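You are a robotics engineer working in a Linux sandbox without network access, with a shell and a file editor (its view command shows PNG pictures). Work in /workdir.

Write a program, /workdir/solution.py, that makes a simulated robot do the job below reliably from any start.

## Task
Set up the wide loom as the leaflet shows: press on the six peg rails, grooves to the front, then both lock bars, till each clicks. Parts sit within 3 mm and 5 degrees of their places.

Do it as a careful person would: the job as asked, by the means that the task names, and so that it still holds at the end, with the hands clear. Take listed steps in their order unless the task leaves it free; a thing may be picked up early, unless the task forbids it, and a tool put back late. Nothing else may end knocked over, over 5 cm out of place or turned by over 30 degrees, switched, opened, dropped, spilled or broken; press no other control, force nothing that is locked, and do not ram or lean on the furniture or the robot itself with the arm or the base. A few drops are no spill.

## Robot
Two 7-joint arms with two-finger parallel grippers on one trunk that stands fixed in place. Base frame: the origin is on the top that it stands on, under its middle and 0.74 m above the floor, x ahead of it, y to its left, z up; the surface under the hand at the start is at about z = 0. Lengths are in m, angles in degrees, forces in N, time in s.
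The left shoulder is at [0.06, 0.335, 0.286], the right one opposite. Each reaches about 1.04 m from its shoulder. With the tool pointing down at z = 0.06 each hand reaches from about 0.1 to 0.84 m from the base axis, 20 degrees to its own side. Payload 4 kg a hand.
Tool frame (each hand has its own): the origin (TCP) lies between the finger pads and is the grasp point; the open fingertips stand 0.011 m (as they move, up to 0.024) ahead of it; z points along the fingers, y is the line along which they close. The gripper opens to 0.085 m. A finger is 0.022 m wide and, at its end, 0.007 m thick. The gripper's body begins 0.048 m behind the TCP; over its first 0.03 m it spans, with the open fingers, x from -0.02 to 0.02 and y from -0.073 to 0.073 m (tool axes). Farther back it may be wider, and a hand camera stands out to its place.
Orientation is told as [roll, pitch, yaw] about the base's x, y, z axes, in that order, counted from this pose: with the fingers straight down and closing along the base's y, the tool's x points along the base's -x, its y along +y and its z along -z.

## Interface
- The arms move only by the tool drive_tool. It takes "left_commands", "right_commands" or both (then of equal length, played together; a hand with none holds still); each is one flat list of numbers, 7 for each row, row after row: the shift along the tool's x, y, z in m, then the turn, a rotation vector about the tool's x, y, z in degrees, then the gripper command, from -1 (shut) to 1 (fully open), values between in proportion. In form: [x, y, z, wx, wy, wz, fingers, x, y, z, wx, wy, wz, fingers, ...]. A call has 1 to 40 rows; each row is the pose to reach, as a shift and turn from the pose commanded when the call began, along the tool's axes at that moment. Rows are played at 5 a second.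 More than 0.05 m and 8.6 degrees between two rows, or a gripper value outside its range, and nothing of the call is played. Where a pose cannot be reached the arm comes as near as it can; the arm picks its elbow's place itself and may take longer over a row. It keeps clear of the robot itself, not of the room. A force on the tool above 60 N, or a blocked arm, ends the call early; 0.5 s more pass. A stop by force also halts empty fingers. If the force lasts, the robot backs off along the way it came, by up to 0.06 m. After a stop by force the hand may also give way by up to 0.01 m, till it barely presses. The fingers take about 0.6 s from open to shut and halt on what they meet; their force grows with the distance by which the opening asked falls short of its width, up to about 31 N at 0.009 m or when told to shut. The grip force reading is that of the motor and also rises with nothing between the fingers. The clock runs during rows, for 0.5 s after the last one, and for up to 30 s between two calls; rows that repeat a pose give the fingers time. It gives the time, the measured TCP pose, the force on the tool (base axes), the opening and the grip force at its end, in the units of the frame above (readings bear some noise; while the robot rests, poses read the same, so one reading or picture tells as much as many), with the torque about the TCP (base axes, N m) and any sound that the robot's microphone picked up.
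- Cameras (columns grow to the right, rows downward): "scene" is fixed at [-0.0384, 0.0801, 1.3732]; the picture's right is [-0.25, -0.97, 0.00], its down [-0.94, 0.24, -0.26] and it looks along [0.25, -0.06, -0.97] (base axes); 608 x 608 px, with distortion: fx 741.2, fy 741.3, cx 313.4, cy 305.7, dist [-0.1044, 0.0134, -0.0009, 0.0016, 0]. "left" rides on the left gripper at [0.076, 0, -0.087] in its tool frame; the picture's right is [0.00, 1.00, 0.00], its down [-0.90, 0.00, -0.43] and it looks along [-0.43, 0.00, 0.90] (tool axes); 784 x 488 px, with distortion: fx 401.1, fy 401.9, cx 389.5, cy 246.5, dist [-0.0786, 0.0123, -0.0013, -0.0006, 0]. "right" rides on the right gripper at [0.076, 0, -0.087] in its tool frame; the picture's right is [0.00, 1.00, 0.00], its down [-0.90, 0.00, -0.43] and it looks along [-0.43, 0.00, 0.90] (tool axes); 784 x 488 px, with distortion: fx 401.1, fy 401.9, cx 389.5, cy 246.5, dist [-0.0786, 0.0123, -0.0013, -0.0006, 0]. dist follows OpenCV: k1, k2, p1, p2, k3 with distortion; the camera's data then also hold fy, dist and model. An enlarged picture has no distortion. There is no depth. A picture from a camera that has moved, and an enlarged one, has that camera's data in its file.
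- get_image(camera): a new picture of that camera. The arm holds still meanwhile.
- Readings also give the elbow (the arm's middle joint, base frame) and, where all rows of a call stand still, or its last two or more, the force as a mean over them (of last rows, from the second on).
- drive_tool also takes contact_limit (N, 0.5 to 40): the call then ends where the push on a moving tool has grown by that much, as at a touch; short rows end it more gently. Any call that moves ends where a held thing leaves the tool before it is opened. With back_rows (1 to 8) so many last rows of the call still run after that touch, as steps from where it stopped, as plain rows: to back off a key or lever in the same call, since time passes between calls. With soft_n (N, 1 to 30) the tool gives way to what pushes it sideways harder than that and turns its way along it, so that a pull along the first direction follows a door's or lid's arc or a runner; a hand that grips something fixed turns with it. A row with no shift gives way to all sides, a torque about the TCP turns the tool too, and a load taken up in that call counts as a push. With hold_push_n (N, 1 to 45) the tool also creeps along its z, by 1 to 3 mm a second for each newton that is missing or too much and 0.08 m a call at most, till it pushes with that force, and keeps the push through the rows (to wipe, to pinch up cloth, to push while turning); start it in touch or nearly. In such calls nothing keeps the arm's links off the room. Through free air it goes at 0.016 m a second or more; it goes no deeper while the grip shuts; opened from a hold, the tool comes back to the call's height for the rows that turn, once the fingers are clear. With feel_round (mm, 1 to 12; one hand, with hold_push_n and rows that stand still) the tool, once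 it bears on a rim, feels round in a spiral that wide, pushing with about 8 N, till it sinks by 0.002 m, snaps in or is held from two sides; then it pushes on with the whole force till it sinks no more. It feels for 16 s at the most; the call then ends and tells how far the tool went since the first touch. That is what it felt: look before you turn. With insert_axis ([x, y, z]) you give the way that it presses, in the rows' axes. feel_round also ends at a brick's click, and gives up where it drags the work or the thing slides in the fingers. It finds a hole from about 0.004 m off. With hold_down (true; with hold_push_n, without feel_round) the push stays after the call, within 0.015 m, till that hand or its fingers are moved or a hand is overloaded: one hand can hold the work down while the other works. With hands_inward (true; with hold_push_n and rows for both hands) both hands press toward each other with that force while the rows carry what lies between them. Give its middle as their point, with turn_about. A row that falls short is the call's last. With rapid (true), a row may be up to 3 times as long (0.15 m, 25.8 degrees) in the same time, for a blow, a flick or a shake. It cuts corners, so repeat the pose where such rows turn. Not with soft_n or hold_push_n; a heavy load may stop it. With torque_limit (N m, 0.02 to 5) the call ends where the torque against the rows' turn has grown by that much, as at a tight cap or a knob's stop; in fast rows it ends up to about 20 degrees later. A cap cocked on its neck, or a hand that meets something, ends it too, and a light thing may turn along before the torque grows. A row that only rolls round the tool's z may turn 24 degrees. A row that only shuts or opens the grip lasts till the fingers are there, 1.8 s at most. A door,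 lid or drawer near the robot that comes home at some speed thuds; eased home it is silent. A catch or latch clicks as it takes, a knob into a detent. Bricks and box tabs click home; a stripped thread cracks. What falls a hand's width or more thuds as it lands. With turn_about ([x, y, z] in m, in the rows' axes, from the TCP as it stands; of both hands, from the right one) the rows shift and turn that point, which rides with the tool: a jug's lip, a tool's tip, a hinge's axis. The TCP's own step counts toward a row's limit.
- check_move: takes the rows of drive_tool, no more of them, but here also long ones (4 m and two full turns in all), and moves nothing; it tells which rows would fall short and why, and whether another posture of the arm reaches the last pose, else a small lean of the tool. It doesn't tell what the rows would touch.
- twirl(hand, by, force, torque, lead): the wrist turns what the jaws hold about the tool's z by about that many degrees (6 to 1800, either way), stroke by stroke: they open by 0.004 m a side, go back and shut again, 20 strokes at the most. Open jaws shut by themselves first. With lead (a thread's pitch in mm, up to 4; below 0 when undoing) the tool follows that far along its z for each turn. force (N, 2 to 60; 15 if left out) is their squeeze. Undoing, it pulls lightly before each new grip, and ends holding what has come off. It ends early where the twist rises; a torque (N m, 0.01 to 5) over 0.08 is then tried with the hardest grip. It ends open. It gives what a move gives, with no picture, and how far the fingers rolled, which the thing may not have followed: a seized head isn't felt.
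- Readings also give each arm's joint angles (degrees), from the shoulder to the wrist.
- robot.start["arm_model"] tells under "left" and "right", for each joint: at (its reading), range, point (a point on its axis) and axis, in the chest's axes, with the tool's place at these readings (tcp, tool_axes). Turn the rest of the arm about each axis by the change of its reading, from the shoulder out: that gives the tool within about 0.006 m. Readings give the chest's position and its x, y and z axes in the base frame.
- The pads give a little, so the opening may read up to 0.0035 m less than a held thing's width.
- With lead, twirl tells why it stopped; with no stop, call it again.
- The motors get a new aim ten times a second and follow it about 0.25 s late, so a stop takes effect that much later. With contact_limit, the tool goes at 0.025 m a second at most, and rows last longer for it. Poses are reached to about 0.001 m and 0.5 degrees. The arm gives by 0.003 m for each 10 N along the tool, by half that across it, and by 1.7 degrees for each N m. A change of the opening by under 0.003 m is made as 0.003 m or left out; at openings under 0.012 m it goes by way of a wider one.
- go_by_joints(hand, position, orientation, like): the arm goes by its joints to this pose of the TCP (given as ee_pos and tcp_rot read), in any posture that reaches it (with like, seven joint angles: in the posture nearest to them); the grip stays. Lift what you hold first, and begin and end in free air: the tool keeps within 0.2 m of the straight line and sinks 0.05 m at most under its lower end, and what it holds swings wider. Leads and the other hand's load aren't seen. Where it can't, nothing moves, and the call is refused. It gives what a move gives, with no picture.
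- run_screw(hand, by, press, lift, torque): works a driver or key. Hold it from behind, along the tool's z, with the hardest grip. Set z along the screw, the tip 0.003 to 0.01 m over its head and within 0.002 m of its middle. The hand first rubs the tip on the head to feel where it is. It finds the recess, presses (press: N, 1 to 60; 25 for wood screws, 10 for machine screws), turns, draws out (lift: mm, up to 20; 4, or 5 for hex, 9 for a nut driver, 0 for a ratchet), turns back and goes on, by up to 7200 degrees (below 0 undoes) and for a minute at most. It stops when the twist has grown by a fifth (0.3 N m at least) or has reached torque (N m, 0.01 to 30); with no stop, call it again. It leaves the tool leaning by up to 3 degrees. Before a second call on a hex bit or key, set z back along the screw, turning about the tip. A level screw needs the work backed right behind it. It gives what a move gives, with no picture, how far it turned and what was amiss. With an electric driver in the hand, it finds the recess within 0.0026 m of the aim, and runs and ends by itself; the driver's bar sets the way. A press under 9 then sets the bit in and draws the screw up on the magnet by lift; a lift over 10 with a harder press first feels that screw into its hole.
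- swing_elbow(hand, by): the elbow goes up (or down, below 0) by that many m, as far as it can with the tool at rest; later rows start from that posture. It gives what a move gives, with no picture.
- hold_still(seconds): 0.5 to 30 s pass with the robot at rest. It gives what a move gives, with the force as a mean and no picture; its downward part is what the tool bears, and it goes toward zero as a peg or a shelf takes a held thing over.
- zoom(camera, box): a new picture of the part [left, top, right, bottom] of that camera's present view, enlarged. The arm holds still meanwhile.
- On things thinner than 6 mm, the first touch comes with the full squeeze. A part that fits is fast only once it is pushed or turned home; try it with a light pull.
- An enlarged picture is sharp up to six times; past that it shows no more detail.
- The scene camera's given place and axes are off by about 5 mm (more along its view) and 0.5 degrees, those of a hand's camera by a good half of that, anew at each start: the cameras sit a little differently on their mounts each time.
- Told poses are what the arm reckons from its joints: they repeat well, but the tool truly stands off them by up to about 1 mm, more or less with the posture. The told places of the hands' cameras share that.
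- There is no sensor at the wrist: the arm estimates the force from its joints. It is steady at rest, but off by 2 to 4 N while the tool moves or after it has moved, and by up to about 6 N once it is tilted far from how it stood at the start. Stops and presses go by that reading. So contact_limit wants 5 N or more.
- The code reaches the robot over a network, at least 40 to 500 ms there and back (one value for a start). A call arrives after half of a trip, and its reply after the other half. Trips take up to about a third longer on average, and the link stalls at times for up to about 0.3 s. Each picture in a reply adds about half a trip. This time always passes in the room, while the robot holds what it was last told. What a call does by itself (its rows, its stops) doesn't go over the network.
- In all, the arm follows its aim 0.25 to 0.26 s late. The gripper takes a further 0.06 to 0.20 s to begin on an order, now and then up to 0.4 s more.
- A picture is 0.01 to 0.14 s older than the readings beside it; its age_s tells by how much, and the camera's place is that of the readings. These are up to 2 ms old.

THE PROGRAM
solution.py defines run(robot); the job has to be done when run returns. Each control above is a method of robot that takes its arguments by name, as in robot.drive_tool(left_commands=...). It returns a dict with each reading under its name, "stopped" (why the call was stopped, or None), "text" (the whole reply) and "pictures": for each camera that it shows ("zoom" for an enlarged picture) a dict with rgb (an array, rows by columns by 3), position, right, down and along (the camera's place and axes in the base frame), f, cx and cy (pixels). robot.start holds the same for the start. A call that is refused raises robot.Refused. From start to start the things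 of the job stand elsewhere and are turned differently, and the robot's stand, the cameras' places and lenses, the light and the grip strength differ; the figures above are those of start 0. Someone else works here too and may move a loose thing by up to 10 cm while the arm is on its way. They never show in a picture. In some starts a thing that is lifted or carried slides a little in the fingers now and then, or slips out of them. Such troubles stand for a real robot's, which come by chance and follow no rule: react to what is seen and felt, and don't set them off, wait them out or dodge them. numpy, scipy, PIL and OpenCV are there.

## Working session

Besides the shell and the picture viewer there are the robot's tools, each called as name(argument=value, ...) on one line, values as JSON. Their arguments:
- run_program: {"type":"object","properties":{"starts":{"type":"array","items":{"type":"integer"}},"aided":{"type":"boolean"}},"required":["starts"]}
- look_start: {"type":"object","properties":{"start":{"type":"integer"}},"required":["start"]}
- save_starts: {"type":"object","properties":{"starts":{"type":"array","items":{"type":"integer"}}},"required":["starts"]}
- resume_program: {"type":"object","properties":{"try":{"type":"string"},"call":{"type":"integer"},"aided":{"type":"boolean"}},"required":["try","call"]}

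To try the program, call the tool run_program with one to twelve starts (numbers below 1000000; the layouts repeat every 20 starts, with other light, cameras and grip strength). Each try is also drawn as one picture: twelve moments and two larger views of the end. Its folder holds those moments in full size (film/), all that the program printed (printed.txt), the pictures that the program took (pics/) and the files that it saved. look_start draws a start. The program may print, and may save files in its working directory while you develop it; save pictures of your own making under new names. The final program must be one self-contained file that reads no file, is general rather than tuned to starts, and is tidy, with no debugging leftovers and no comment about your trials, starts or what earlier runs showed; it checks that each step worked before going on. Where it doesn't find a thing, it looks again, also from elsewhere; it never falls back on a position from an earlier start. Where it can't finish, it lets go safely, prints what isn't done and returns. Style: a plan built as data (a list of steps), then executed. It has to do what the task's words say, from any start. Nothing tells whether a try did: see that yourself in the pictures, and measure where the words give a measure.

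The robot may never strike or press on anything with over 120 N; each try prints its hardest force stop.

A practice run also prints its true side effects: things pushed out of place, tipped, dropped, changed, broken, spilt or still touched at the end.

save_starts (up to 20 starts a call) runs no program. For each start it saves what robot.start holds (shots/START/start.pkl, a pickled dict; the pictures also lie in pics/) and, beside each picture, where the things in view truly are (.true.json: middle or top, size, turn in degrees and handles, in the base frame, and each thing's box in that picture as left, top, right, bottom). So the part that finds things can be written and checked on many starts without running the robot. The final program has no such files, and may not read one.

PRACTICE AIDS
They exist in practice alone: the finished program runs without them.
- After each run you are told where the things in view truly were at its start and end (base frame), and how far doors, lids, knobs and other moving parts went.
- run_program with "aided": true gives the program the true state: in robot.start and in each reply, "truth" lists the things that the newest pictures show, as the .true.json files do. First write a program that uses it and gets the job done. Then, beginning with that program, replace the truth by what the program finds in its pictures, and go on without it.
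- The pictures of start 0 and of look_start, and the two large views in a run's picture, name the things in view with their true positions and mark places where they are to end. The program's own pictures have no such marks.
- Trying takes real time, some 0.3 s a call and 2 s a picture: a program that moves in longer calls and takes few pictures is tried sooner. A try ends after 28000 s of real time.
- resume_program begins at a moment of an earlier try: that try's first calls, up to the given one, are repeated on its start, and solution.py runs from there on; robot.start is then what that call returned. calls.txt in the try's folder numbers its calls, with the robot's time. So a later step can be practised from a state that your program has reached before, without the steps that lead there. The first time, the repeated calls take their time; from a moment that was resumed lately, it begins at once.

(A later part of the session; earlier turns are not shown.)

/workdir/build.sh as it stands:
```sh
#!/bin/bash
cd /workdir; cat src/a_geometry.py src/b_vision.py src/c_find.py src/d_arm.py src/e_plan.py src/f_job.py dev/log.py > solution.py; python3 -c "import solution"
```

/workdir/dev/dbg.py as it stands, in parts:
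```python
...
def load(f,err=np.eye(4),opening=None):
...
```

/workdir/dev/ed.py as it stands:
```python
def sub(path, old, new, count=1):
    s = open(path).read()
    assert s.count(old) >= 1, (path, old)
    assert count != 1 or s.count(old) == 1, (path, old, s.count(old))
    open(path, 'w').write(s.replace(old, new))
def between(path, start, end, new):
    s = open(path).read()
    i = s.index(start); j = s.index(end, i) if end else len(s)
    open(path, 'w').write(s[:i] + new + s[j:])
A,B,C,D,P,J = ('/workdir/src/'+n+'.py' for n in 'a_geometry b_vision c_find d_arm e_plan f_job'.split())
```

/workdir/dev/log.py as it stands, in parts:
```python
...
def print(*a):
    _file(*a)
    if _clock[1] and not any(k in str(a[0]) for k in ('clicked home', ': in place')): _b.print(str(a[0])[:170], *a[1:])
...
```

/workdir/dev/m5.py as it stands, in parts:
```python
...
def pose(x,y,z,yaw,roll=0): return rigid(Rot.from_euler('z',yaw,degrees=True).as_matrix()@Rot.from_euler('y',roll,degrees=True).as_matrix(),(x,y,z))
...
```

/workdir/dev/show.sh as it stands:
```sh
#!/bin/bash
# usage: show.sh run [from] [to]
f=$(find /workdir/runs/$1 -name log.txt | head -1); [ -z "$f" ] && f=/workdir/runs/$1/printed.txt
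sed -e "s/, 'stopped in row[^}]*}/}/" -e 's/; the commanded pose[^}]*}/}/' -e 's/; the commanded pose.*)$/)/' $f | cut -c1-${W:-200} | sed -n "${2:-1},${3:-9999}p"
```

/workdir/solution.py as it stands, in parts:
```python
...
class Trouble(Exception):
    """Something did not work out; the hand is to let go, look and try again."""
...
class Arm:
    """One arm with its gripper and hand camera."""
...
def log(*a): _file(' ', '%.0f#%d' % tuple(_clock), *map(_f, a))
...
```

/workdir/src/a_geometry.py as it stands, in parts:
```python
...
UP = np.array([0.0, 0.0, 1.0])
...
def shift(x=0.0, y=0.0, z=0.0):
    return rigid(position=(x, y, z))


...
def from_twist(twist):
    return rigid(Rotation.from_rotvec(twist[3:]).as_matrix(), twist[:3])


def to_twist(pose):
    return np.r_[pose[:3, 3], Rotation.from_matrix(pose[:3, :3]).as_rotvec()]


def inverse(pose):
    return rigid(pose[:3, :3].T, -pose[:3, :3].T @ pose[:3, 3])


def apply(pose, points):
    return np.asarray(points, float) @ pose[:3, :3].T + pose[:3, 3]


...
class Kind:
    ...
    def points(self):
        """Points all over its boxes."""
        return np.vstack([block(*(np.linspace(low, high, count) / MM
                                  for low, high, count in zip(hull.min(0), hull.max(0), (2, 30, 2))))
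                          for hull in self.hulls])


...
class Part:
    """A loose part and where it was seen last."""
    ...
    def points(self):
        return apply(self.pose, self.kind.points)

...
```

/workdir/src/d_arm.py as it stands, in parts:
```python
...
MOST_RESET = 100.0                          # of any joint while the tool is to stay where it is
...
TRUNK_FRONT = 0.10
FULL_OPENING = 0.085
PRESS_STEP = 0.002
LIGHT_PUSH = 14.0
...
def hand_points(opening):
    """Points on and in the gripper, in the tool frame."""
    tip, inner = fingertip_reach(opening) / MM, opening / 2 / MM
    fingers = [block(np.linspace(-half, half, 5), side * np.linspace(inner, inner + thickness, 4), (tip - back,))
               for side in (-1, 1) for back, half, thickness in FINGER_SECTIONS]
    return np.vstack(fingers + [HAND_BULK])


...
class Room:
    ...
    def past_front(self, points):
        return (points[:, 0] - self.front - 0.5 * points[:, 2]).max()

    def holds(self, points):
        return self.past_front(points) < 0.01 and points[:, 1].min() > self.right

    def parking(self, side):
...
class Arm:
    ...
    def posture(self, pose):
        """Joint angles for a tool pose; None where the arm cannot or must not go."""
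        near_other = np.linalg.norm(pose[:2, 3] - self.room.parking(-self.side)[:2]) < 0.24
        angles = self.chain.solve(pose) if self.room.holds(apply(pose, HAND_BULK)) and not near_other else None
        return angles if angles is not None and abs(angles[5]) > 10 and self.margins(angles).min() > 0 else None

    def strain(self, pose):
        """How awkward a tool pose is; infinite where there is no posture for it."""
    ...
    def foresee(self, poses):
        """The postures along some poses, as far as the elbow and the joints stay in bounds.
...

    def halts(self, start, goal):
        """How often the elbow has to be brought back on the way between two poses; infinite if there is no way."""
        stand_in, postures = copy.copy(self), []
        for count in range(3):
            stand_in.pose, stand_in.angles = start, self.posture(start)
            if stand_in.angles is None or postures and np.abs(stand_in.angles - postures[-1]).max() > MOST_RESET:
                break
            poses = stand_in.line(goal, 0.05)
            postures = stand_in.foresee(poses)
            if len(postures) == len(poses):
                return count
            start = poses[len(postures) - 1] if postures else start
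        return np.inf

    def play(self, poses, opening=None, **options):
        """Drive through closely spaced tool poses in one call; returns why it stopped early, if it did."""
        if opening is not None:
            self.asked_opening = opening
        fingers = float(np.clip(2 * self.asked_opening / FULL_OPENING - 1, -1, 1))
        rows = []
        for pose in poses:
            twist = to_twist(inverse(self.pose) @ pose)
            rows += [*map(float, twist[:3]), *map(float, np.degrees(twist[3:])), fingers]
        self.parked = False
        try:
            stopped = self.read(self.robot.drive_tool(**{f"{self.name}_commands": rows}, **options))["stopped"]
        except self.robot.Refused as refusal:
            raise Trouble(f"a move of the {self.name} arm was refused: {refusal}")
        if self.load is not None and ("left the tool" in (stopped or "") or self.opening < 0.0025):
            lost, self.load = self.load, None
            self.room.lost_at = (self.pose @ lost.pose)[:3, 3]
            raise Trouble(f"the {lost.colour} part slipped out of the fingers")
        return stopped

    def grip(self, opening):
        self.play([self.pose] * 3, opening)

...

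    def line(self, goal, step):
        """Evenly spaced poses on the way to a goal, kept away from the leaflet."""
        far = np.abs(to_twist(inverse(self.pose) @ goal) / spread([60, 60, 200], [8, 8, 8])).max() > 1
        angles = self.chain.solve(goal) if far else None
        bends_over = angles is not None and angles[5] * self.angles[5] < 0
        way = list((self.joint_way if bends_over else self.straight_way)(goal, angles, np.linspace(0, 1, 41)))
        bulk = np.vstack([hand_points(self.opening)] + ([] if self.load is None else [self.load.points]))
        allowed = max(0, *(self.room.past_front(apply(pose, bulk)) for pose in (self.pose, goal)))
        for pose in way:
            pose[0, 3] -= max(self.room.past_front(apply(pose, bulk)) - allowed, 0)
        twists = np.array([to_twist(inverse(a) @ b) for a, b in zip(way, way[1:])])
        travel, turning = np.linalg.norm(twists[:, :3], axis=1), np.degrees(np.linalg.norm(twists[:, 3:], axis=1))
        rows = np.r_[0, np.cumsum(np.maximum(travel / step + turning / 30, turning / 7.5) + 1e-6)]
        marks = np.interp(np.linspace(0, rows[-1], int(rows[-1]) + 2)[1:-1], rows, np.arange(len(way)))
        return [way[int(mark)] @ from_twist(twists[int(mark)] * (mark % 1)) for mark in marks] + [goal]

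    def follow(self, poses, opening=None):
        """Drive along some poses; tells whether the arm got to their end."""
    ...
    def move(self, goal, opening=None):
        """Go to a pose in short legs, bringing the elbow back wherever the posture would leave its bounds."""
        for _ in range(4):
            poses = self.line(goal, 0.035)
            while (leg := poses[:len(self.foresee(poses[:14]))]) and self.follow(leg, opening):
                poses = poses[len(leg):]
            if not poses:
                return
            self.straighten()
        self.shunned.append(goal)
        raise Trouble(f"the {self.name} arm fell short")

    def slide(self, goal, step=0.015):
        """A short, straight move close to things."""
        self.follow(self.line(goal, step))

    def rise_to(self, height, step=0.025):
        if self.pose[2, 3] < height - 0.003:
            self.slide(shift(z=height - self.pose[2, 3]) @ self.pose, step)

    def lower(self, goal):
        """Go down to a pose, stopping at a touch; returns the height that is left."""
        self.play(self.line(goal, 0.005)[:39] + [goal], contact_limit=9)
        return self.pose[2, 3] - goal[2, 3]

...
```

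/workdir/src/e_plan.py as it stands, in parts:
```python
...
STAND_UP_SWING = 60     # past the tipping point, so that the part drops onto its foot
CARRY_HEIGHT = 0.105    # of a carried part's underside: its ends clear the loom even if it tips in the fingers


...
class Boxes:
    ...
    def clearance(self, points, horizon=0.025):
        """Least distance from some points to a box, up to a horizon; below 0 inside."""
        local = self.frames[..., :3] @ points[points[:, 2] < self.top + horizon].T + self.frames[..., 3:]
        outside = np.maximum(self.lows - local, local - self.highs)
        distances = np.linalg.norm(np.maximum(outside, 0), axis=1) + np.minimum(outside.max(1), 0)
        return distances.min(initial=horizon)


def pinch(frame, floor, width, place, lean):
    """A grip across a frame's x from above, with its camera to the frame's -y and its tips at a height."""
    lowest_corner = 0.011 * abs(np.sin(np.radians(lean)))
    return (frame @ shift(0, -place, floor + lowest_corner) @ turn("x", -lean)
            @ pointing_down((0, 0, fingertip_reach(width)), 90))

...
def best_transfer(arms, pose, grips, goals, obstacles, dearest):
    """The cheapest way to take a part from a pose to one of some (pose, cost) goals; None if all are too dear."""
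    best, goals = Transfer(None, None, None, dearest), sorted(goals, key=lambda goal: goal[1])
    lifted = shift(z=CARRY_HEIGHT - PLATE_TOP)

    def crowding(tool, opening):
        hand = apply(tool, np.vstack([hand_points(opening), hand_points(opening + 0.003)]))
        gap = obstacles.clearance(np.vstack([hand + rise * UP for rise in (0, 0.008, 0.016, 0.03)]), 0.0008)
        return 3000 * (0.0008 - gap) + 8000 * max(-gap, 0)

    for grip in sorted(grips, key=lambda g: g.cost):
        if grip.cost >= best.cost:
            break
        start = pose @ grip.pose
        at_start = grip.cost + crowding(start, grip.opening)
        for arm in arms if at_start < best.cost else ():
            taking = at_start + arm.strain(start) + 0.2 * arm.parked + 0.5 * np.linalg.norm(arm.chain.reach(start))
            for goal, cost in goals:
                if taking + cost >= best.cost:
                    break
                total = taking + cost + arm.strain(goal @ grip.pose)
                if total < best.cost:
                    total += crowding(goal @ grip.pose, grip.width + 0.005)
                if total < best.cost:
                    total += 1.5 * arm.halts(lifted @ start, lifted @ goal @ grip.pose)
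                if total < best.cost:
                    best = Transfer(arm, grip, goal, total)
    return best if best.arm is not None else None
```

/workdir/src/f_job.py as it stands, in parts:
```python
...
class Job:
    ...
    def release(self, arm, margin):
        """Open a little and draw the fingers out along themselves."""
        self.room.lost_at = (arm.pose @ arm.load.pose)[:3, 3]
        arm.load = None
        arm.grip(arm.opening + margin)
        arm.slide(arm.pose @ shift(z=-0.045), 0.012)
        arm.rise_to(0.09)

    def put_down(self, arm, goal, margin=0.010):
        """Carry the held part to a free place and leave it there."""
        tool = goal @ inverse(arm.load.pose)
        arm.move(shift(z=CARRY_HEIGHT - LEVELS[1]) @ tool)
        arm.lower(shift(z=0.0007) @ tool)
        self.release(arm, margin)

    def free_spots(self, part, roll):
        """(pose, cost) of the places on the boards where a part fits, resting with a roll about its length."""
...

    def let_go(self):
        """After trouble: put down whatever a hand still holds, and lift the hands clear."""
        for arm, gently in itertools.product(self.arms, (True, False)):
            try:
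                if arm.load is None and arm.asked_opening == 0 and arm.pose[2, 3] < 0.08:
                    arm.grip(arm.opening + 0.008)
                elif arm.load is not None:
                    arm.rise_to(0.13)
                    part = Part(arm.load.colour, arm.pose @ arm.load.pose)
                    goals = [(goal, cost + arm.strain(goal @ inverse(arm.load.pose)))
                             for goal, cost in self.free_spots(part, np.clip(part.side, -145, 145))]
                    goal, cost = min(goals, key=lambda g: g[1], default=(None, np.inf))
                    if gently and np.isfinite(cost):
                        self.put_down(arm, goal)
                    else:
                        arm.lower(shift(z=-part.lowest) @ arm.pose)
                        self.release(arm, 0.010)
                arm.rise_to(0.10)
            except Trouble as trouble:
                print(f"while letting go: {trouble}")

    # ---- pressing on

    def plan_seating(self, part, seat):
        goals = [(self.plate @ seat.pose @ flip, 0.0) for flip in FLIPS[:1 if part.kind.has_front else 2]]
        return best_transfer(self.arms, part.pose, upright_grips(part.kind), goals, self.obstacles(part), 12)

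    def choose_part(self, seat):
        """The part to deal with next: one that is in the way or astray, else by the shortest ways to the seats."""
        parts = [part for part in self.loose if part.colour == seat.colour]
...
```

```bash
cd /workdir && W=330 dev/show.sh 021_start9 | awk '/lane 6: clicked/{f=1} f' | grep -v " press " | head -60; echo ======; W=200 dev/show.sh 021_start2 | awk '/lane 4: clicked/{f=1} f' | grep -v " press " | head -70; grep -i "hardest" runs/021_start*/printed.txt
```

```text
blue rail in lane 6: clicked home
  506#246 examining [m1.00 q0.02 n315] <0.3 -0.6 -0.6|y-0.0 p0.2 r0.1>
  508#248 examining [m0.99 q0.06 n566] <-0.3 0.4 0.6|y-0.0 p-0.1 r-0.3>
  508#248 examined purple 2 0 <397.1 293.0 8.0|y5.1 p0.0 r0.0>
  517#251 straighten left [-27.1, 26.9, -49.4, 118.5, 28.1, 46.7, 45.7] <398.6 270.6 140.9|y95.2 p-0.1 r-179.9> <398.6 270.6 140.9|y95.2 p-0.1 r-179.9> False
  522#254 pick left [m0.97 q0.17 n344] <0.0 -0.3 0.0|y0.1 p0.0 r0.0> <0.0 -22.0 36.8|y90.0 p0.0 r180.0> 0.01 1.008 1.206
  528#257 grip 0.0099 [0.0004, -0.0003, 0.0003] [0.4, 0.2, 0.8]
  530#258 REPLY left {'stopped': 'stopped in row 8 (left hand): the held thing left the tool} [0.3993, 0.2712, 0.1422] [8.9, 18.6, -1.0, 119.3, 0.5, 42.2, 74.4]
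press on the front lock bar: the purple part slipped out of the fingers
  531#260 plate None None
  531#260 new purple [m0.97 q0.09 n245] <410.5 239.0 14.2|y-177.0 p-0.5 r89.2>
  534#262 examining [m0.99 q0.09 n317] <0.7 -0.1 -0.1|y-1.4 p-0.5 r-0.8>
  538#264 examining [m0.93 q0.26 n702] <-0.5 0.4 0.3|y1.0 p0.6 r0.3>
  538#264 examined purple 2 0 <410.4 238.7 15.0|y-177.1 p0.0 r90.0>
standing up a purple part
  549#268 straighten left [-31.0, 22.1, 33.8, 99.3, -13.3, 62.4, 13.2] <299.5 679.5 219.6|y-124.2 p-0.4 r-179.7> <299.5 679.5 219.6|y-124.2 p-0.4 r-179.7> False
  562#274 straighten right [49.1, 58.8, -33.3, 48.6, 28.3, 78.6, 109.2] <378.4 237.0 139.9|y3.1 p0.4 r-179.8> <378.4 237.0 139.9|y3.1 p0.4 r-179.8> False
  566#277 pick right [m0.98 q0.13 n337] <0.0 0.4 1.9|y-0.1 p0.0 r-0.0> <-16.2 0.0 32.2|y180.0 p0.0 r-90.0> 0.04 0 2.991
  572#280 grip 0.04 [-0.0001, 0.0008, 0.0007] [-0.1, -0.1, 2.1]
press on the front lock bar: a move of the right arm was refused: row 40 steps farther than a row can; nothing moved
  589#286 HARD  to 68 N
chest position: [0.0, -0.0001, 0.2856]
chest axes: [[1.0, 0.0, 0.0], [0.0, 1.0, 0.0], [0.0, 0.0, 1.0]]
stops so far: 1
stopped in row 16 (right hand): the arm was blocked (hand on something outside); the commanded pose is now the measured one
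  589#286 REPLY right {'stopped': 'stopped in row 16 (right hand): the arm was blocked (hand on something outside)} [0.2669, 0.2657, 0.0782] [63.0, 77.1, 15.8, 111.2, 35.7, -105.6, -7.5]
  601#293 straighten right [49.8, 37.2, 26.3, 141.4, 25.1, -56.6, -4.8] <474.0 -21.2 139.6|y-128.6 p12.0 r-125.5> <474.0 -21.2 139.6|y-128.6 p12.0 r-125.5> False
  612#298 plate [m0.71 q0.77 n188] <289.5 23.9 15.9|y-93.9 p0.0 r-0.0>
  612#298 new purple [m0.96 q0.20 n278] <266.5 295.4 17.1|y-84.7 p1.1 r-94.7>
  615#300 examining [m0.99 q0.09 n330] <-1.4 -0.5 -0.4|y-0.1 p-0.0 r0.5>
  618#302 examining [m0.98 q0.13 n662] <1.0 0.4 0.5|y0.0 p-0.0 r-0.5>
  618#302 examined purple 2 0 <266.3 295.5 15.0|y-84.9 p0.0 r-90.0>
standing up a purple part
  635#309 straighten right [66.0, 65.5, -30.0, 31.1, 26.9, 87.1, 14.2] <262.9 327.1 140.4|y-84.9 p-0.2 r180.0> <262.9 327.1 140.4|y-84.9 p-0.2 r180.0> False
  639#312 pick right [m0.95 q0.15 n333] <0.0 -1.8 -0.5|y-0.0 p-0.0 r0.0> <16.2 0.0 32.2|y-0.0 p0.0 r-90.0> 0.04 0 2.15
  644#315 grip 0.04 [0.0005, 0.0001, -0.0005] [-0.8, -1.7, 1.7]
  674#327 plate None None
  674#327 new purple [m0.96 q0.21 n258] <267.4 302.4 7.4|y-84.5 p-0.2 r0.4>
  677#329 examining [m0.98 q0.08 n329] <0.5 -0.5 -0.7|y-0.0 p-0.0 r0.5>
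  680#331 examining [m0.98 q0.09 n645] <-0.2 0.3 0.5|y0.0 p0.1 r-0.4>
  680#331 examined purple 2 0 <267.3 302.2 8.0|y-84.4 p0.0 r0.0>
  682#333 pick left [m0.96 q0.20 n333] <-0.1 -0.1 -0.0|y-0.0 p0.1 r0.0> <0.0 24.9 38.0|y-90.0 p0.0 r173.0> 0.01 1.901 2.1
  688#336 grip 0.0099 [0.0006, 0.0003, -0.0006] [-0.5, -0.5, 1.0]
  694#339 load [m0.89 q0.36 n291] <-1.4 -4.1 -1.0|y0.1 p0.1 r-0.0> 0.0099
  694#339 plate [m0.88 q0.55 n1771] <289.4 23.1 16.1|y-93.9 p-0.1 r-0.0>
  694#339 line up 5.34 <-0.9 -5.3 82.9|y0.0 p0.4 r0.3>
  698#341 load [m0.90 q0.42 n285] <-0.2 0.6 1.0|y0.0 p-0.6 r0.0> 0.0099
  698#341 plate [m0.92 q0.56 n1581] <289.6 22.9 16.1|y-93.9 p-0.1 r-0.0>
  698#341 line up 0.57 <0.3 0.4 20.3|y0.1 p-0.5 r-0.1>
front lock bar: clicked home
  733#356 examining [m1.00 q0.03 n314] <-0.4 0.3 -0.1|y-0.1 p-0.2 r-0.6>
  743#360 straighten right [-31.9, 33.1, -62.6, 118.5, 38.5, 51.6, 78.4] <395.5 -256.3 139.7|y-49.0 p0.1 r179.8> <395.5 -256.3 139.7|y-49.0 p0.1 r179.8> False
  749#363 examining [m0.99 q0.12 n664] <0.5 0.2 0.8|y0.1 p-0.1 r0.1>
  749#363 examined purple 2 0 <409.1 -257.9 8.0|y-178.1 p0.0 r0.0>
  753#365 pick right [m0.92 q0.27 n344] <-0.2 -0.2 -0.0|y0.1 p-0.0 r-0.0> <0.0 -11.2 38.7|y90.0 p0.0 r-166.0> 0.01 0.84 1.413
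  759#368 grip 0.0099 [0.0005, 0.0004, 0.0009] [-0.9, -1.7, 1.4]
  764#371 load [m1.00 q0.07 n250] <0.4 0.5 -1.5|y-0.3 p0.5 r0.0> 0.0099
  764#371 plate [m0.89 q0.36 n1345] <287.7 22.9 15.9|y-93.8 p0.0 r-0.0>
  764#371 line up 2.3 <-2.0 -0.1 82.6|y-0.2 p0.3 r0.1>
  768#373 load [m1.00 q0.14 n251] <0.3 -0.3 0.2|y0.1 p1.2 r0.0> 0.0099
======
blue rail in lane 4: clicked home
  318#181 straighten left [-32.3, 22.2, 32.5, 98.7, -12.9, 63.1, 12.9] <298.9 679.8 220.2|y-124.1 p-0.2 r179.8> <298.9 679.8 220.2|y-124.1 p-0.2 r179.8> False
  324#185 examining [m0.93 q0.28 n443] <0.2 0.3 0.1|y0.1 p-0.1 r-0.2>
  326#187 examining [m0.80 q0.54 n894] <0.1 0.1 0.0|y0.0 p-0.0 r0.0>
  326#187 examined blue 2 0 <307.5 -352.5 14.0|y-88.9 p0.0 r-90.0>
standing up a blue part
  330#189 pick right [m0.89 q0.36 n391] <0.0 0.2 -0.1|y0.0 p0.0 r-0.0> <16.0 30.0 29.2|y-0.0 p0.0 r-90.0> 0.048 0 2.437
  336#192 grip 0.0476 [0.0006, -0.0003, 0.0002] [-0.4, 0.6, 0.0]
  337#193 REPLY right {'stopped': 'stopped in row 6 (right hand): the held thing left the tool} [0.3376, -0.3221, 0.0994] [-19.8, 20.3, -26.2, 133.2, 17.8, 29.6, 70.8]
press on the blue rail in lane 6: the blue part slipped out of the fingers
  338#195 plate None None
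  338#195 new blue [m0.94 q0.19 n239] <311.5 -342.8 7.9|y-87.1 p-0.2 r-0.3>
  342#197 examining [m0.90 q0.32 n364] <0.1 0.1 -0.2|y-0.3 p-0.4 r0.1>
  344#199 examining [m0.75 q0.56 n730] <-0.2 -0.0 0.3|y0.2 p0.3 r0.3>
  344#199 examined blue 2 86 <311.5 -342.7 8.0|y-87.1 p0.0 r0.0>
  347#201 pick right [m0.99 q0.11 n296] <0.1 -0.0 -0.0|y-0.0 p0.0 r0.0> <0.0 20.9 26.5|y-90.0 p0.0 r173.0> 0.012 0.42 0.5776
  352#204 grip 0.012 [0.0002, -0.0008, 0.0007] [1.1, 1.0, -0.4]
  356#207 load [m0.95 q0.27 n273] <0.3 -0.0 0.1|y0.0 p0.0 r0.0> 0.012
  356#207 plate [m0.84 q0.63 n1902] <293.4 -20.5 16.1|y-82.2 p-0.3 r-0.0>
  356#207 line up 4.54 <-0.2 -4.5 88.6|y0.0 p0.4 r-0.2>
  360#209 load [m0.90 q0.39 n267] <-0.1 -0.5 -0.7|y0.0 p-0.4 r0.0> 0.012
  360#209 plate [m0.82 q0.76 n1480] <293.1 -20.7 16.4|y-82.2 p-0.1 r-0.1>
  360#209 line up 0.99 <0.9 0.8 8.8|y0.1 p-0.4 r0.0>
blue rail in lane 6: clicked home
  384#221 examining [m1.00 q0.02 n312] <0.6 -0.0 -1.0|y0.1 p0.1 r0.5>
  387#223 examining [m0.99 q0.10 n661] <-0.5 -0.0 1.0|y-0.1 p-0.2 r-0.6>
  387#223 examined purple 2 0 <452.2 -280.8 8.0|y1.2 p0.0 r0.0>
  392#225 straighten right [-26.7, 31.0, -43.0, 110.0, 19.2, 46.5, 66.2] <451.9 -267.1 140.7|y-88.8 p0.1 r-173.1> <451.9 -267.1 140.7|y-88.8 p0.1 r-173.1> False
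  396#228 pick right [m0.98 q0.15 n344] <0.1 0.0 -0.0|y0.1 p0.0 r-0.0> <0.0 14.1 38.0|y-90.0 p0.0 r-173.0> 0.01 0.9671 1.76
  401#231 grip 0.01 [0.0005, 0.0002, -0.0] [1.5, 1.8, -0.7]
  406#234 load [m0.99 q0.15 n267] <0.6 -0.6 -0.4|y-0.1 p0.3 r0.0> 0.01
  406#234 plate [m0.92 q0.31 n1478] <293.1 -20.7 15.8|y-82.2 p-0.1 r0.0>
  406#234 line up 1.15 <-0.8 -0.5 84.3|y-0.2 p0.3 r0.0>
  410#236 load [m0.96 q0.17 n271] <0.1 0.1 -0.1|y0.1 p-0.2 r0.0> 0.01
  410#236 plate [m0.92 q0.32 n1534] <293.3 -20.6 15.5|y-82.2 p-0.0 r-0.0>
  410#236 line up 1.14 <0.9 -0.5 19.3|y-0.1 p0.1 r0.1>
  412#238 load [m0.96 q0.19 n277] <0.5 -0.1 -0.0|y0.0 p-0.0 r0.0> 0.01
  412#238 plate [m0.91 q0.34 n1525] <293.8 -20.9 15.5|y-82.2 p0.0 r0.1>
  412#238 line up 1.3 <-0.5 0.6 19.5|y0.4 p-0.5 r0.2>
  413#240 load [m0.95 q0.19 n275] <-0.4 0.4 0.0|y0.1 p0.2 r0.0> 0.01
  413#240 plate [m0.93 q0.29 n1537] <293.4 -20.5 15.7|y-82.2 p0.0 r-0.0>
  413#240 line up 0.92 <0.7 -0.4 18.5|y-0.1 p0.2 r-0.4>
front lock bar: clicked home
  438#252 straighten right [0.4, 17.9, 37.6, 105.8, -12.4, 60.4, 13.6] <400.3 -513.6 219.5|y151.6 p0.0 r-179.9> <400.3 -513.6 219.5|y151.6 p0.0 r-179.9> False
  446#257 examining [m0.99 q0.05 n324] <-7.4 0.4 8.1|y1.0 p0.5 r104.0>
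  454#260 straighten left [-29.5, 36.5, -63.1, 114.4, 40.7, 54.6, 42.3] <417.0 243.8 140.0|y83.0 p-0.3 r-179.9> <417.0 243.8 140.0|y83.0 p-0.3 r-179.9> False
  461#263 examining [m0.99 q0.05 n669] <0.3 -0.2 0.5|y-0.1 p0.2 r-0.3>
  461#263 examined purple 2 0 <446.1 247.3 8.0|y-176.9 p0.0 r0.0>
  464#265 pick left [m0.98 q0.18 n325] <0.3 0.2 -0.0|y-0.0 p0.1 r0.0> <0.0 22.0 36.8|y-90.0 p0.0 r180.0> 0.01 1.008 1.229
  469#268 grip 0.01 [-0.0, -0.0001, -0.0002] [-1.3, -0.6, 2.6]
  471#269 REPLY left {'stopped': 'stopped in row 4 (left hand): the held thing left the tool} [0.4462, 0.2252, 0.0965] [17.7, 29.2, 3.4, 112.6, -2.0, 38.3, 73.6]
press on the back lock bar: the purple part slipped out of the fingers
  473#272 plate None None
  473#272 new purple [m0.94 q0.21 n253] <442.5 244.5 8.2|y-176.7 p0.2 r-1.3>
  475#274 examining [m1.00 q0.03 n313] <-1.3 -0.9 -1.5|y0.1 p-0.1 r-1.2>
  478#276 examining [m0.98 q0.18 n663] <1.6 0.9 2.6|y-0.0 p0.1 r0.7>
  478#276 examined purple 2 0 <442.8 244.8 8.0|y-176.7 p0.0 r0.0>
  482#278 pick left [m0.92 q0.31 n327] <0.2 0.5 -0.0|y-0.0 p0.0 r0.0> <0.0 22.0 36.8|y-90.0 p0.0 r180.0> 0.01 1.008 1.226
  487#281 grip 0.01 [0.0005, -0.0002, 0.0003] [-0.1, -0.2, 1.5]
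  491#284 load [m0.94 q0.22 n273] <1.8 -1.3 -1.2|y0.2 p-1.0 r0.0> 0.01
  491#284 plate [m0.83 q0.61 n1723] <290.6 -20.4 16.3|y-82.1 p-0.1 r-0.2>
  491#284 line up 0.35 <-0.2 -0.3 83.2|y0.0 p-1.3 r0.1>
  495#286 load [m0.93 q0.34 n277] <0.4 0.1 -0.7|y-0.1 p0.2 r0.0> 0.01
  495#286 plate [m0.75 q0.75 n1626] <290.5 -20.7 16.6|y-82.2 p-0.1 r-0.3>
  495#286 line up 0.72 <0.5 -0.7 17.9|y-0.0 p0.3 r-0.3>
back lock bar: clicked home
  522#300 plate [m0.87 q0.47 n1811] <290.6 -20.7 15.7|y-82.2 p-0.2 r-0.2>
pink rail in lane 1: in place (0.3 mm, 0.5 degrees off)
blue rail in lane 2: in place (0.3 mm, 0.1 degrees off)
pink rail in lane 3: in place (0.3 mm, 0.2 degrees off)
```

```bash
cd /workdir && cp -r src src_v4 && cat > /tmp/e.py <<'EOF'
import sys; sys.path.insert(0,'dev')
from ed import *
sub(D, "        return self.past_front(points) < 0.01 and points[:, 1].min() > self.right\n",
       "        return self.past_front(points) < 0.01 and points[:, 1].min() > self.right and points[:, 2].min() > 0.03\n")
sub(D, '''    def line(self, goal, step):
        """Evenly spaced poses on the way to a goal, kept away from the leaflet."""''', '''    def route(self, goal, step):
        """Evenly spaced poses on the way to a goal through free air, kept away from the leaflet."""''')
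sub(D, "            poses = self.line(goal, 0.035)", "            poses = self.route(goal, 0.035)")
between(D, "    def halts(self, start, goal):", "    def play(", '''    def halts(self, start, goal):
        """How often the elbow has to be brought back while carrying a part between two poses; infinite if in vain."""
        stand_in, postures = copy.copy(self), []
        start, *arrival = [shift(z=CARRY_HEIGHT) @ start] + [shift(z=z) @ goal for z in np.linspace(CARRY_HEIGHT, 0, 4)]
        for count in range(3):
            stand_in.pose, stand_in.angles = start, self.posture(start)
            if stand_in.angles is None or postures and np.abs(stand_in.angles - postures[-1]).max() > MOST_RESET:
                break
            poses = stand_in.route(arrival[0], 0.05)
            postures = stand_in.foresee(poses + arrival[1:])
            if len(postures) == len(poses + arrival[1:]):
                return count
            postures = postures[:len(poses)]
            start = poses[len(postures) - 1] if postures else start
        return np.inf

''')
between(D, "    def slide(self, goal", "    def rise_to", '''    def line(self, goal, step):
        """Evenly spaced poses on the straight line to a goal nearby."""
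        twist = to_twist(inverse(self.pose) @ goal)
        rows = int(min(np.linalg.norm(twist[:3]) / step + np.degrees(np.linalg.norm(twist[3:])) / 5, 35)) + 1
        return [self.pose @ from_twist(twist * share) for share in np.linspace(0, 1, rows + 1)[1:]]

    def slide(self, goal, step=0.015):
        """A short, straight move close to things."""
        self.follow(self.line(goal, step))

''')
sub(D, "self.play(self.line(goal, 0.005)[:39] + [goal], contact_limit=9)", "self.play(self.line(goal, 0.005) + [goal], contact_limit=9)")
sub(D, "FULL_OPENING = 0.085\n", "CARRY_HEIGHT = 0.105                        # of a carried part: its ends clear the loom even if it tips in the fingers\nFULL_OPENING = 0.085\n")
sub(P, "CARRY_HEIGHT = 0.105    # of a carried part's underside: its ends clear the loom even if it tips in the fingers\n", "")
sub(P, "        return distances.min(initial=horizon)\n", '''        return distances.min(initial=horizon)

    def crowding(self, tool, opening):
        """The cost of coming down to a tool pose with too little room for the hand."""
        hand = apply(tool, np.vstack([hand_points(opening), hand_points(opening + 0.003)]))
        gap = self.clearance(np.vstack([hand + rise * UP for rise in (0, 0.008, 0.016, 0.03)]), 0.0008)
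        return 3000 * (0.0008 - gap) + 8000 * max(-gap, 0)
''')
between(P, "    lifted = shift(z=CARRY_HEIGHT", "    for grip in sorted(grips", "")
sub(P, "grip.cost + crowding(", "grip.cost + obstacles.crowding(")
sub(P, "total += crowding(", "total += obstacles.crowding(")
sub(P, "arm.halts(lifted @ start, lifted @ goal @ grip.pose)", "arm.halts(start, goal @ grip.pose)")
between(J, "    def let_go(self):", "    # ---- pressing on", '''    def set_aside(self, arm):
        """Put the held part down at a free place, rolled as it is or flat; tells whether there is such a place."""
        arm.rise_to(0.13)
        part, tool = Part(arm.load.colour, arm.pose @ arm.load.pose), inverse(arm.load.pose)
        obstacles = self.obstacles(part)
        goals = [(goal, cost + arm.strain(goal @ tool) + obstacles.crowding(goal @ tool, arm.opening + 0.005))
                 for roll in (part.roll, part.side) for goal, cost in self.free_spots(part, roll)]
        goal, cost = min(goals, key=lambda option: option[1], default=(None, np.inf))
        if cost < 30:
            self.put_down(arm, goal, 0.006)
        return cost < 30

    def let_go(self):
        """After trouble: put down whatever a hand still holds, and lift the hands clear."""
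        for arm, elsewhere in itertools.product(self.arms, (True, False)):
            try:
                if arm.load is None and arm.asked_opening == 0 and arm.pose[2, 3] < 0.08:
                    arm.grip(arm.opening + 0.008)
                elif arm.load is not None and not (elsewhere and self.set_aside(arm)):
                    arm.lower(shift(z=-apply(arm.pose, arm.load.points)[:, 2].min()) @ arm.pose)
                    self.release(arm, 0.010)
                arm.rise_to(0.10)
            except Trouble as trouble:
                print(f"while letting go: {trouble}")

''')
EOF
python3 /tmp/e.py; ./build.sh;  (python3 dev/plan.py 0 1 2 3 4 5 6 7 8 > /tmp/p1.txt 2>&1 & python3 dev/plan.py 9 10 11 12 13 14 15 16 17 18 19 > /tmp/p2.txt 2>&1; wait; sed -e 's/<[^>]*>-><[^>]*>//g' -e 's/shirt.*joints//' /tmp/p1.txt /tmp/p2.txt | cut -c1-300)
```

```text
0 leaf 0.026  10/0 short 0 t3 l0.4 r0.4 UP(r 2.3  q[55, 51, 12, 139, 41, -73, -1]) r0.7 l0.6 l0.6 r0.6 l1.2 r1.4
0 leaf 0.026  8/0 short 0 t3 l0.4 r0.4 UP(r 2.1  q[2, 64, -48, 127, 25, -30, 45]) l0.4 l0.6 l0.6 r0.6 l1.2 r1.4
1 leaf 0.037  9/1 short 0 t2 r0.5 l0.5 r0.6 l1.0 l1.0 r0.7 l1.3 r1.5
2 leaf 0.029  10/0 short 0 t3 l0.4 r0.5 r0.6 l0.6 l0.6 UP(r 2.4  q[7, 67, -52, 115, 28, -19, 43]) l0.7 r1.8 l1.2
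2 leaf 0.031  11/0 short 0 t3 l0.4 r0.5 r0.6 l0.6 l0.6 UP(r 2.4  q[38, 50, 0, 132, 54, -61, 2]) l0.4 r1.8 l1.2
3 leaf 0.038  5/0 short 0 t2 r0.5 l0.5 r0.7 l1.0 l0.8 r0.7 l1.2 r1.4
4 leaf 0.028  13/0 short 0 t4 l1.0 UP(r 2.2  q[22, 61, -41, 118, 24, -32, 33]) r1.0 l0.6 l1.0 UP(r 5.6  q[103, 58, 41, 122, 19, -58, -41]) r1.5 r0.7 r1.4 l1.3
4 leaf 0.027  15/2 short 0 t5 l1.0 UP(l 1.2  q[20, 58, -32, 143, 29, -55, 37]) l0.7 l0.6 l1.0 SHIFT(l 2.1 <265.8 -133.0 14.0|y88.0 p0.0 r-90.0>) UP(l 1.0  q[21, 56, -27, 143, 35, -55, 32]) r0.6 r0.7 r1.4 l1.3
5 leaf 0.045  5/0 short 0 t2 r0.5 r0.2 l0.8 l0.6 l0.7 r0.5 r1.1 l1.2
6 leaf 0.053  3/0 short 0 t2 r0.4 r0.3 l0.9 r0.2 l1.0 l0.7 l1.3 l1.5
7 leaf 0.053  7/0 short 0 t2 l0.6 r0.2 r0.4 l0.6 l0.6 r0.6 l1.3 r1.4
8 leaf 0.059  4/0 short 0 t2 l1.0 r0.2 r0.4 l0.6 l0.9 r0.6 r1.2 l1.2
9 leaf 0.031  12/0 short 0 t3 r0.5 l0.5 r0.7 UP(r 3.3  q[45, 50, 4, 124, 57, -59, -8]) r0.8 l1.0 r0.7 l1.2 r1.4
9 leaf 0.033  11/0 short 0 t3 r0.5 l0.5 r0.7 UP(r 3.2  q[15, 64, -48, 131, 19, -37, 49]) r0.5 l1.0 r0.7 l1.2 r1.4
10 leaf 0.028  11/0 short 0 t2 r0.6 l0.8 l0.5 l1.0 l1.0 r0.8 r1.7 l1.2
11 leaf 0.038  6/0 short 0 t2 r0.2 l1.0 r0.5 l0.7 l0.8 r0.6 r1.4 l1.2
12 leaf 0.030  14/1 short 0 t3 UP(r 2.6  q[32, 57, -33, 117, 26, -36, 23]) r1.5 r0.3 l2.2 l0.6 UP(r 2.2  q[56, 53, 1, 108, 52, -47, -18]) l0.9 - r1.5 l1.2
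12 leaf 0.029  10/1 short 0 t3 UP(l 4.3  q[2, 65, -49, 120, 28, -24, 42]) r1.7 r0.3 l2.2 l0.6 UP(r 2.1  q[21, 68, -49, 99, 40, -13, 25]) l0.6 - r1.5 l1.2
13 leaf 0.040  10/0 short 0 t3 UP(l 1.2  q[19, 59, -35, 141, 29, -51, 37]) l0.5 r0.6 r0.5 r0.6 r1.0 l1.1 r1.2 l1.2
13 leaf 0.040  7/0 short 0 t3 UP(l 2.5  q[61, 53, 23, 142, 49, -81, -3]) l0.3 r0.6 r0.5 r0.6 r1.0 l1.1 r1.2 l1.2
14 leaf 0.047  6/0 short 0 t2 r0.5 l0.5 r0.7 l1.0 r1.0 r0.7 r1.7 l1.3
15 leaf 0.040  16/3 short 0 t3 l0.8 r0.7 l2.3 r0.9 l1.5 l2.0 l1.5 r1.3
16 leaf 0.054  4/0 short 0 t3 r1.3 l0.6 l0.8 l0.5 l0.6 r1.9 l2.1 r1.4
17 leaf 0.041  7/0 short 0 t3 r1.5 l0.8 l0.4 r1.7 l0.6 l0.6 l1.6 r1.7
18 leaf 0.043  7/1 short 0 t2 l0.6 r0.2 r0.2 l0.6 l0.6 r0.4 l1.4 r1.4
19 leaf 0.035  4/0 short 0 t3 l0.6 UP(r 2.0  q[60, 50, 8, 126, 37, -60, -9]) r1.1 r0.3 l0.6 l0.6 r0.4 l1.3 r1.2
19 leaf 0.035  5/0 short 0 t3 l0.6 UP(r 1.9  q[11, 67, -51, 115, 15, -25, 50]) l0.6 r0.3 l0.6 l0.6 r0.4 l1.3 r1.4
```

```bash
cd /workdir && cat > dev/drop.py <<'EOF'

_play = Arm.play
_drops = {'left': 3, 'rng': None}
def _p(self, poses, opening=None, **options):
    if _drops['rng'] is None:
        _drops['rng'] = np.random.default_rng(int(self.robot.start['pictures']['scene']['rgb'].sum()) % 100000)
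    rng = _drops['rng']
    carrying = self.load is not None and not options and min(self.pose[2, 3], poses[-1][2, 3]) > 0.11 and len(poses) > 4
    if carrying and _drops['left'] and rng.random() < 0.33:
        _drops['left'] -= 1
        _play(self, poses[:rng.integers(len(poses) // 3, len(poses)) + 1], opening)
        lost, self.load = self.load, None
        _play(self, [self.pose] * 3, self.opening + 0.008)
        self.room.lost_at = (self.pose @ lost.pose)[:3, 3]
        log('DROPPED', lost.colour, self.pose @ lost.pose)
        raise Trouble('TEST DROP of %s' % lost.colour)
    return _play(self, poses, opening, **options)
Arm.play = _p
EOF
./build.sh; cat dev/drop.py >> solution.py
```

```text
(no output)
```

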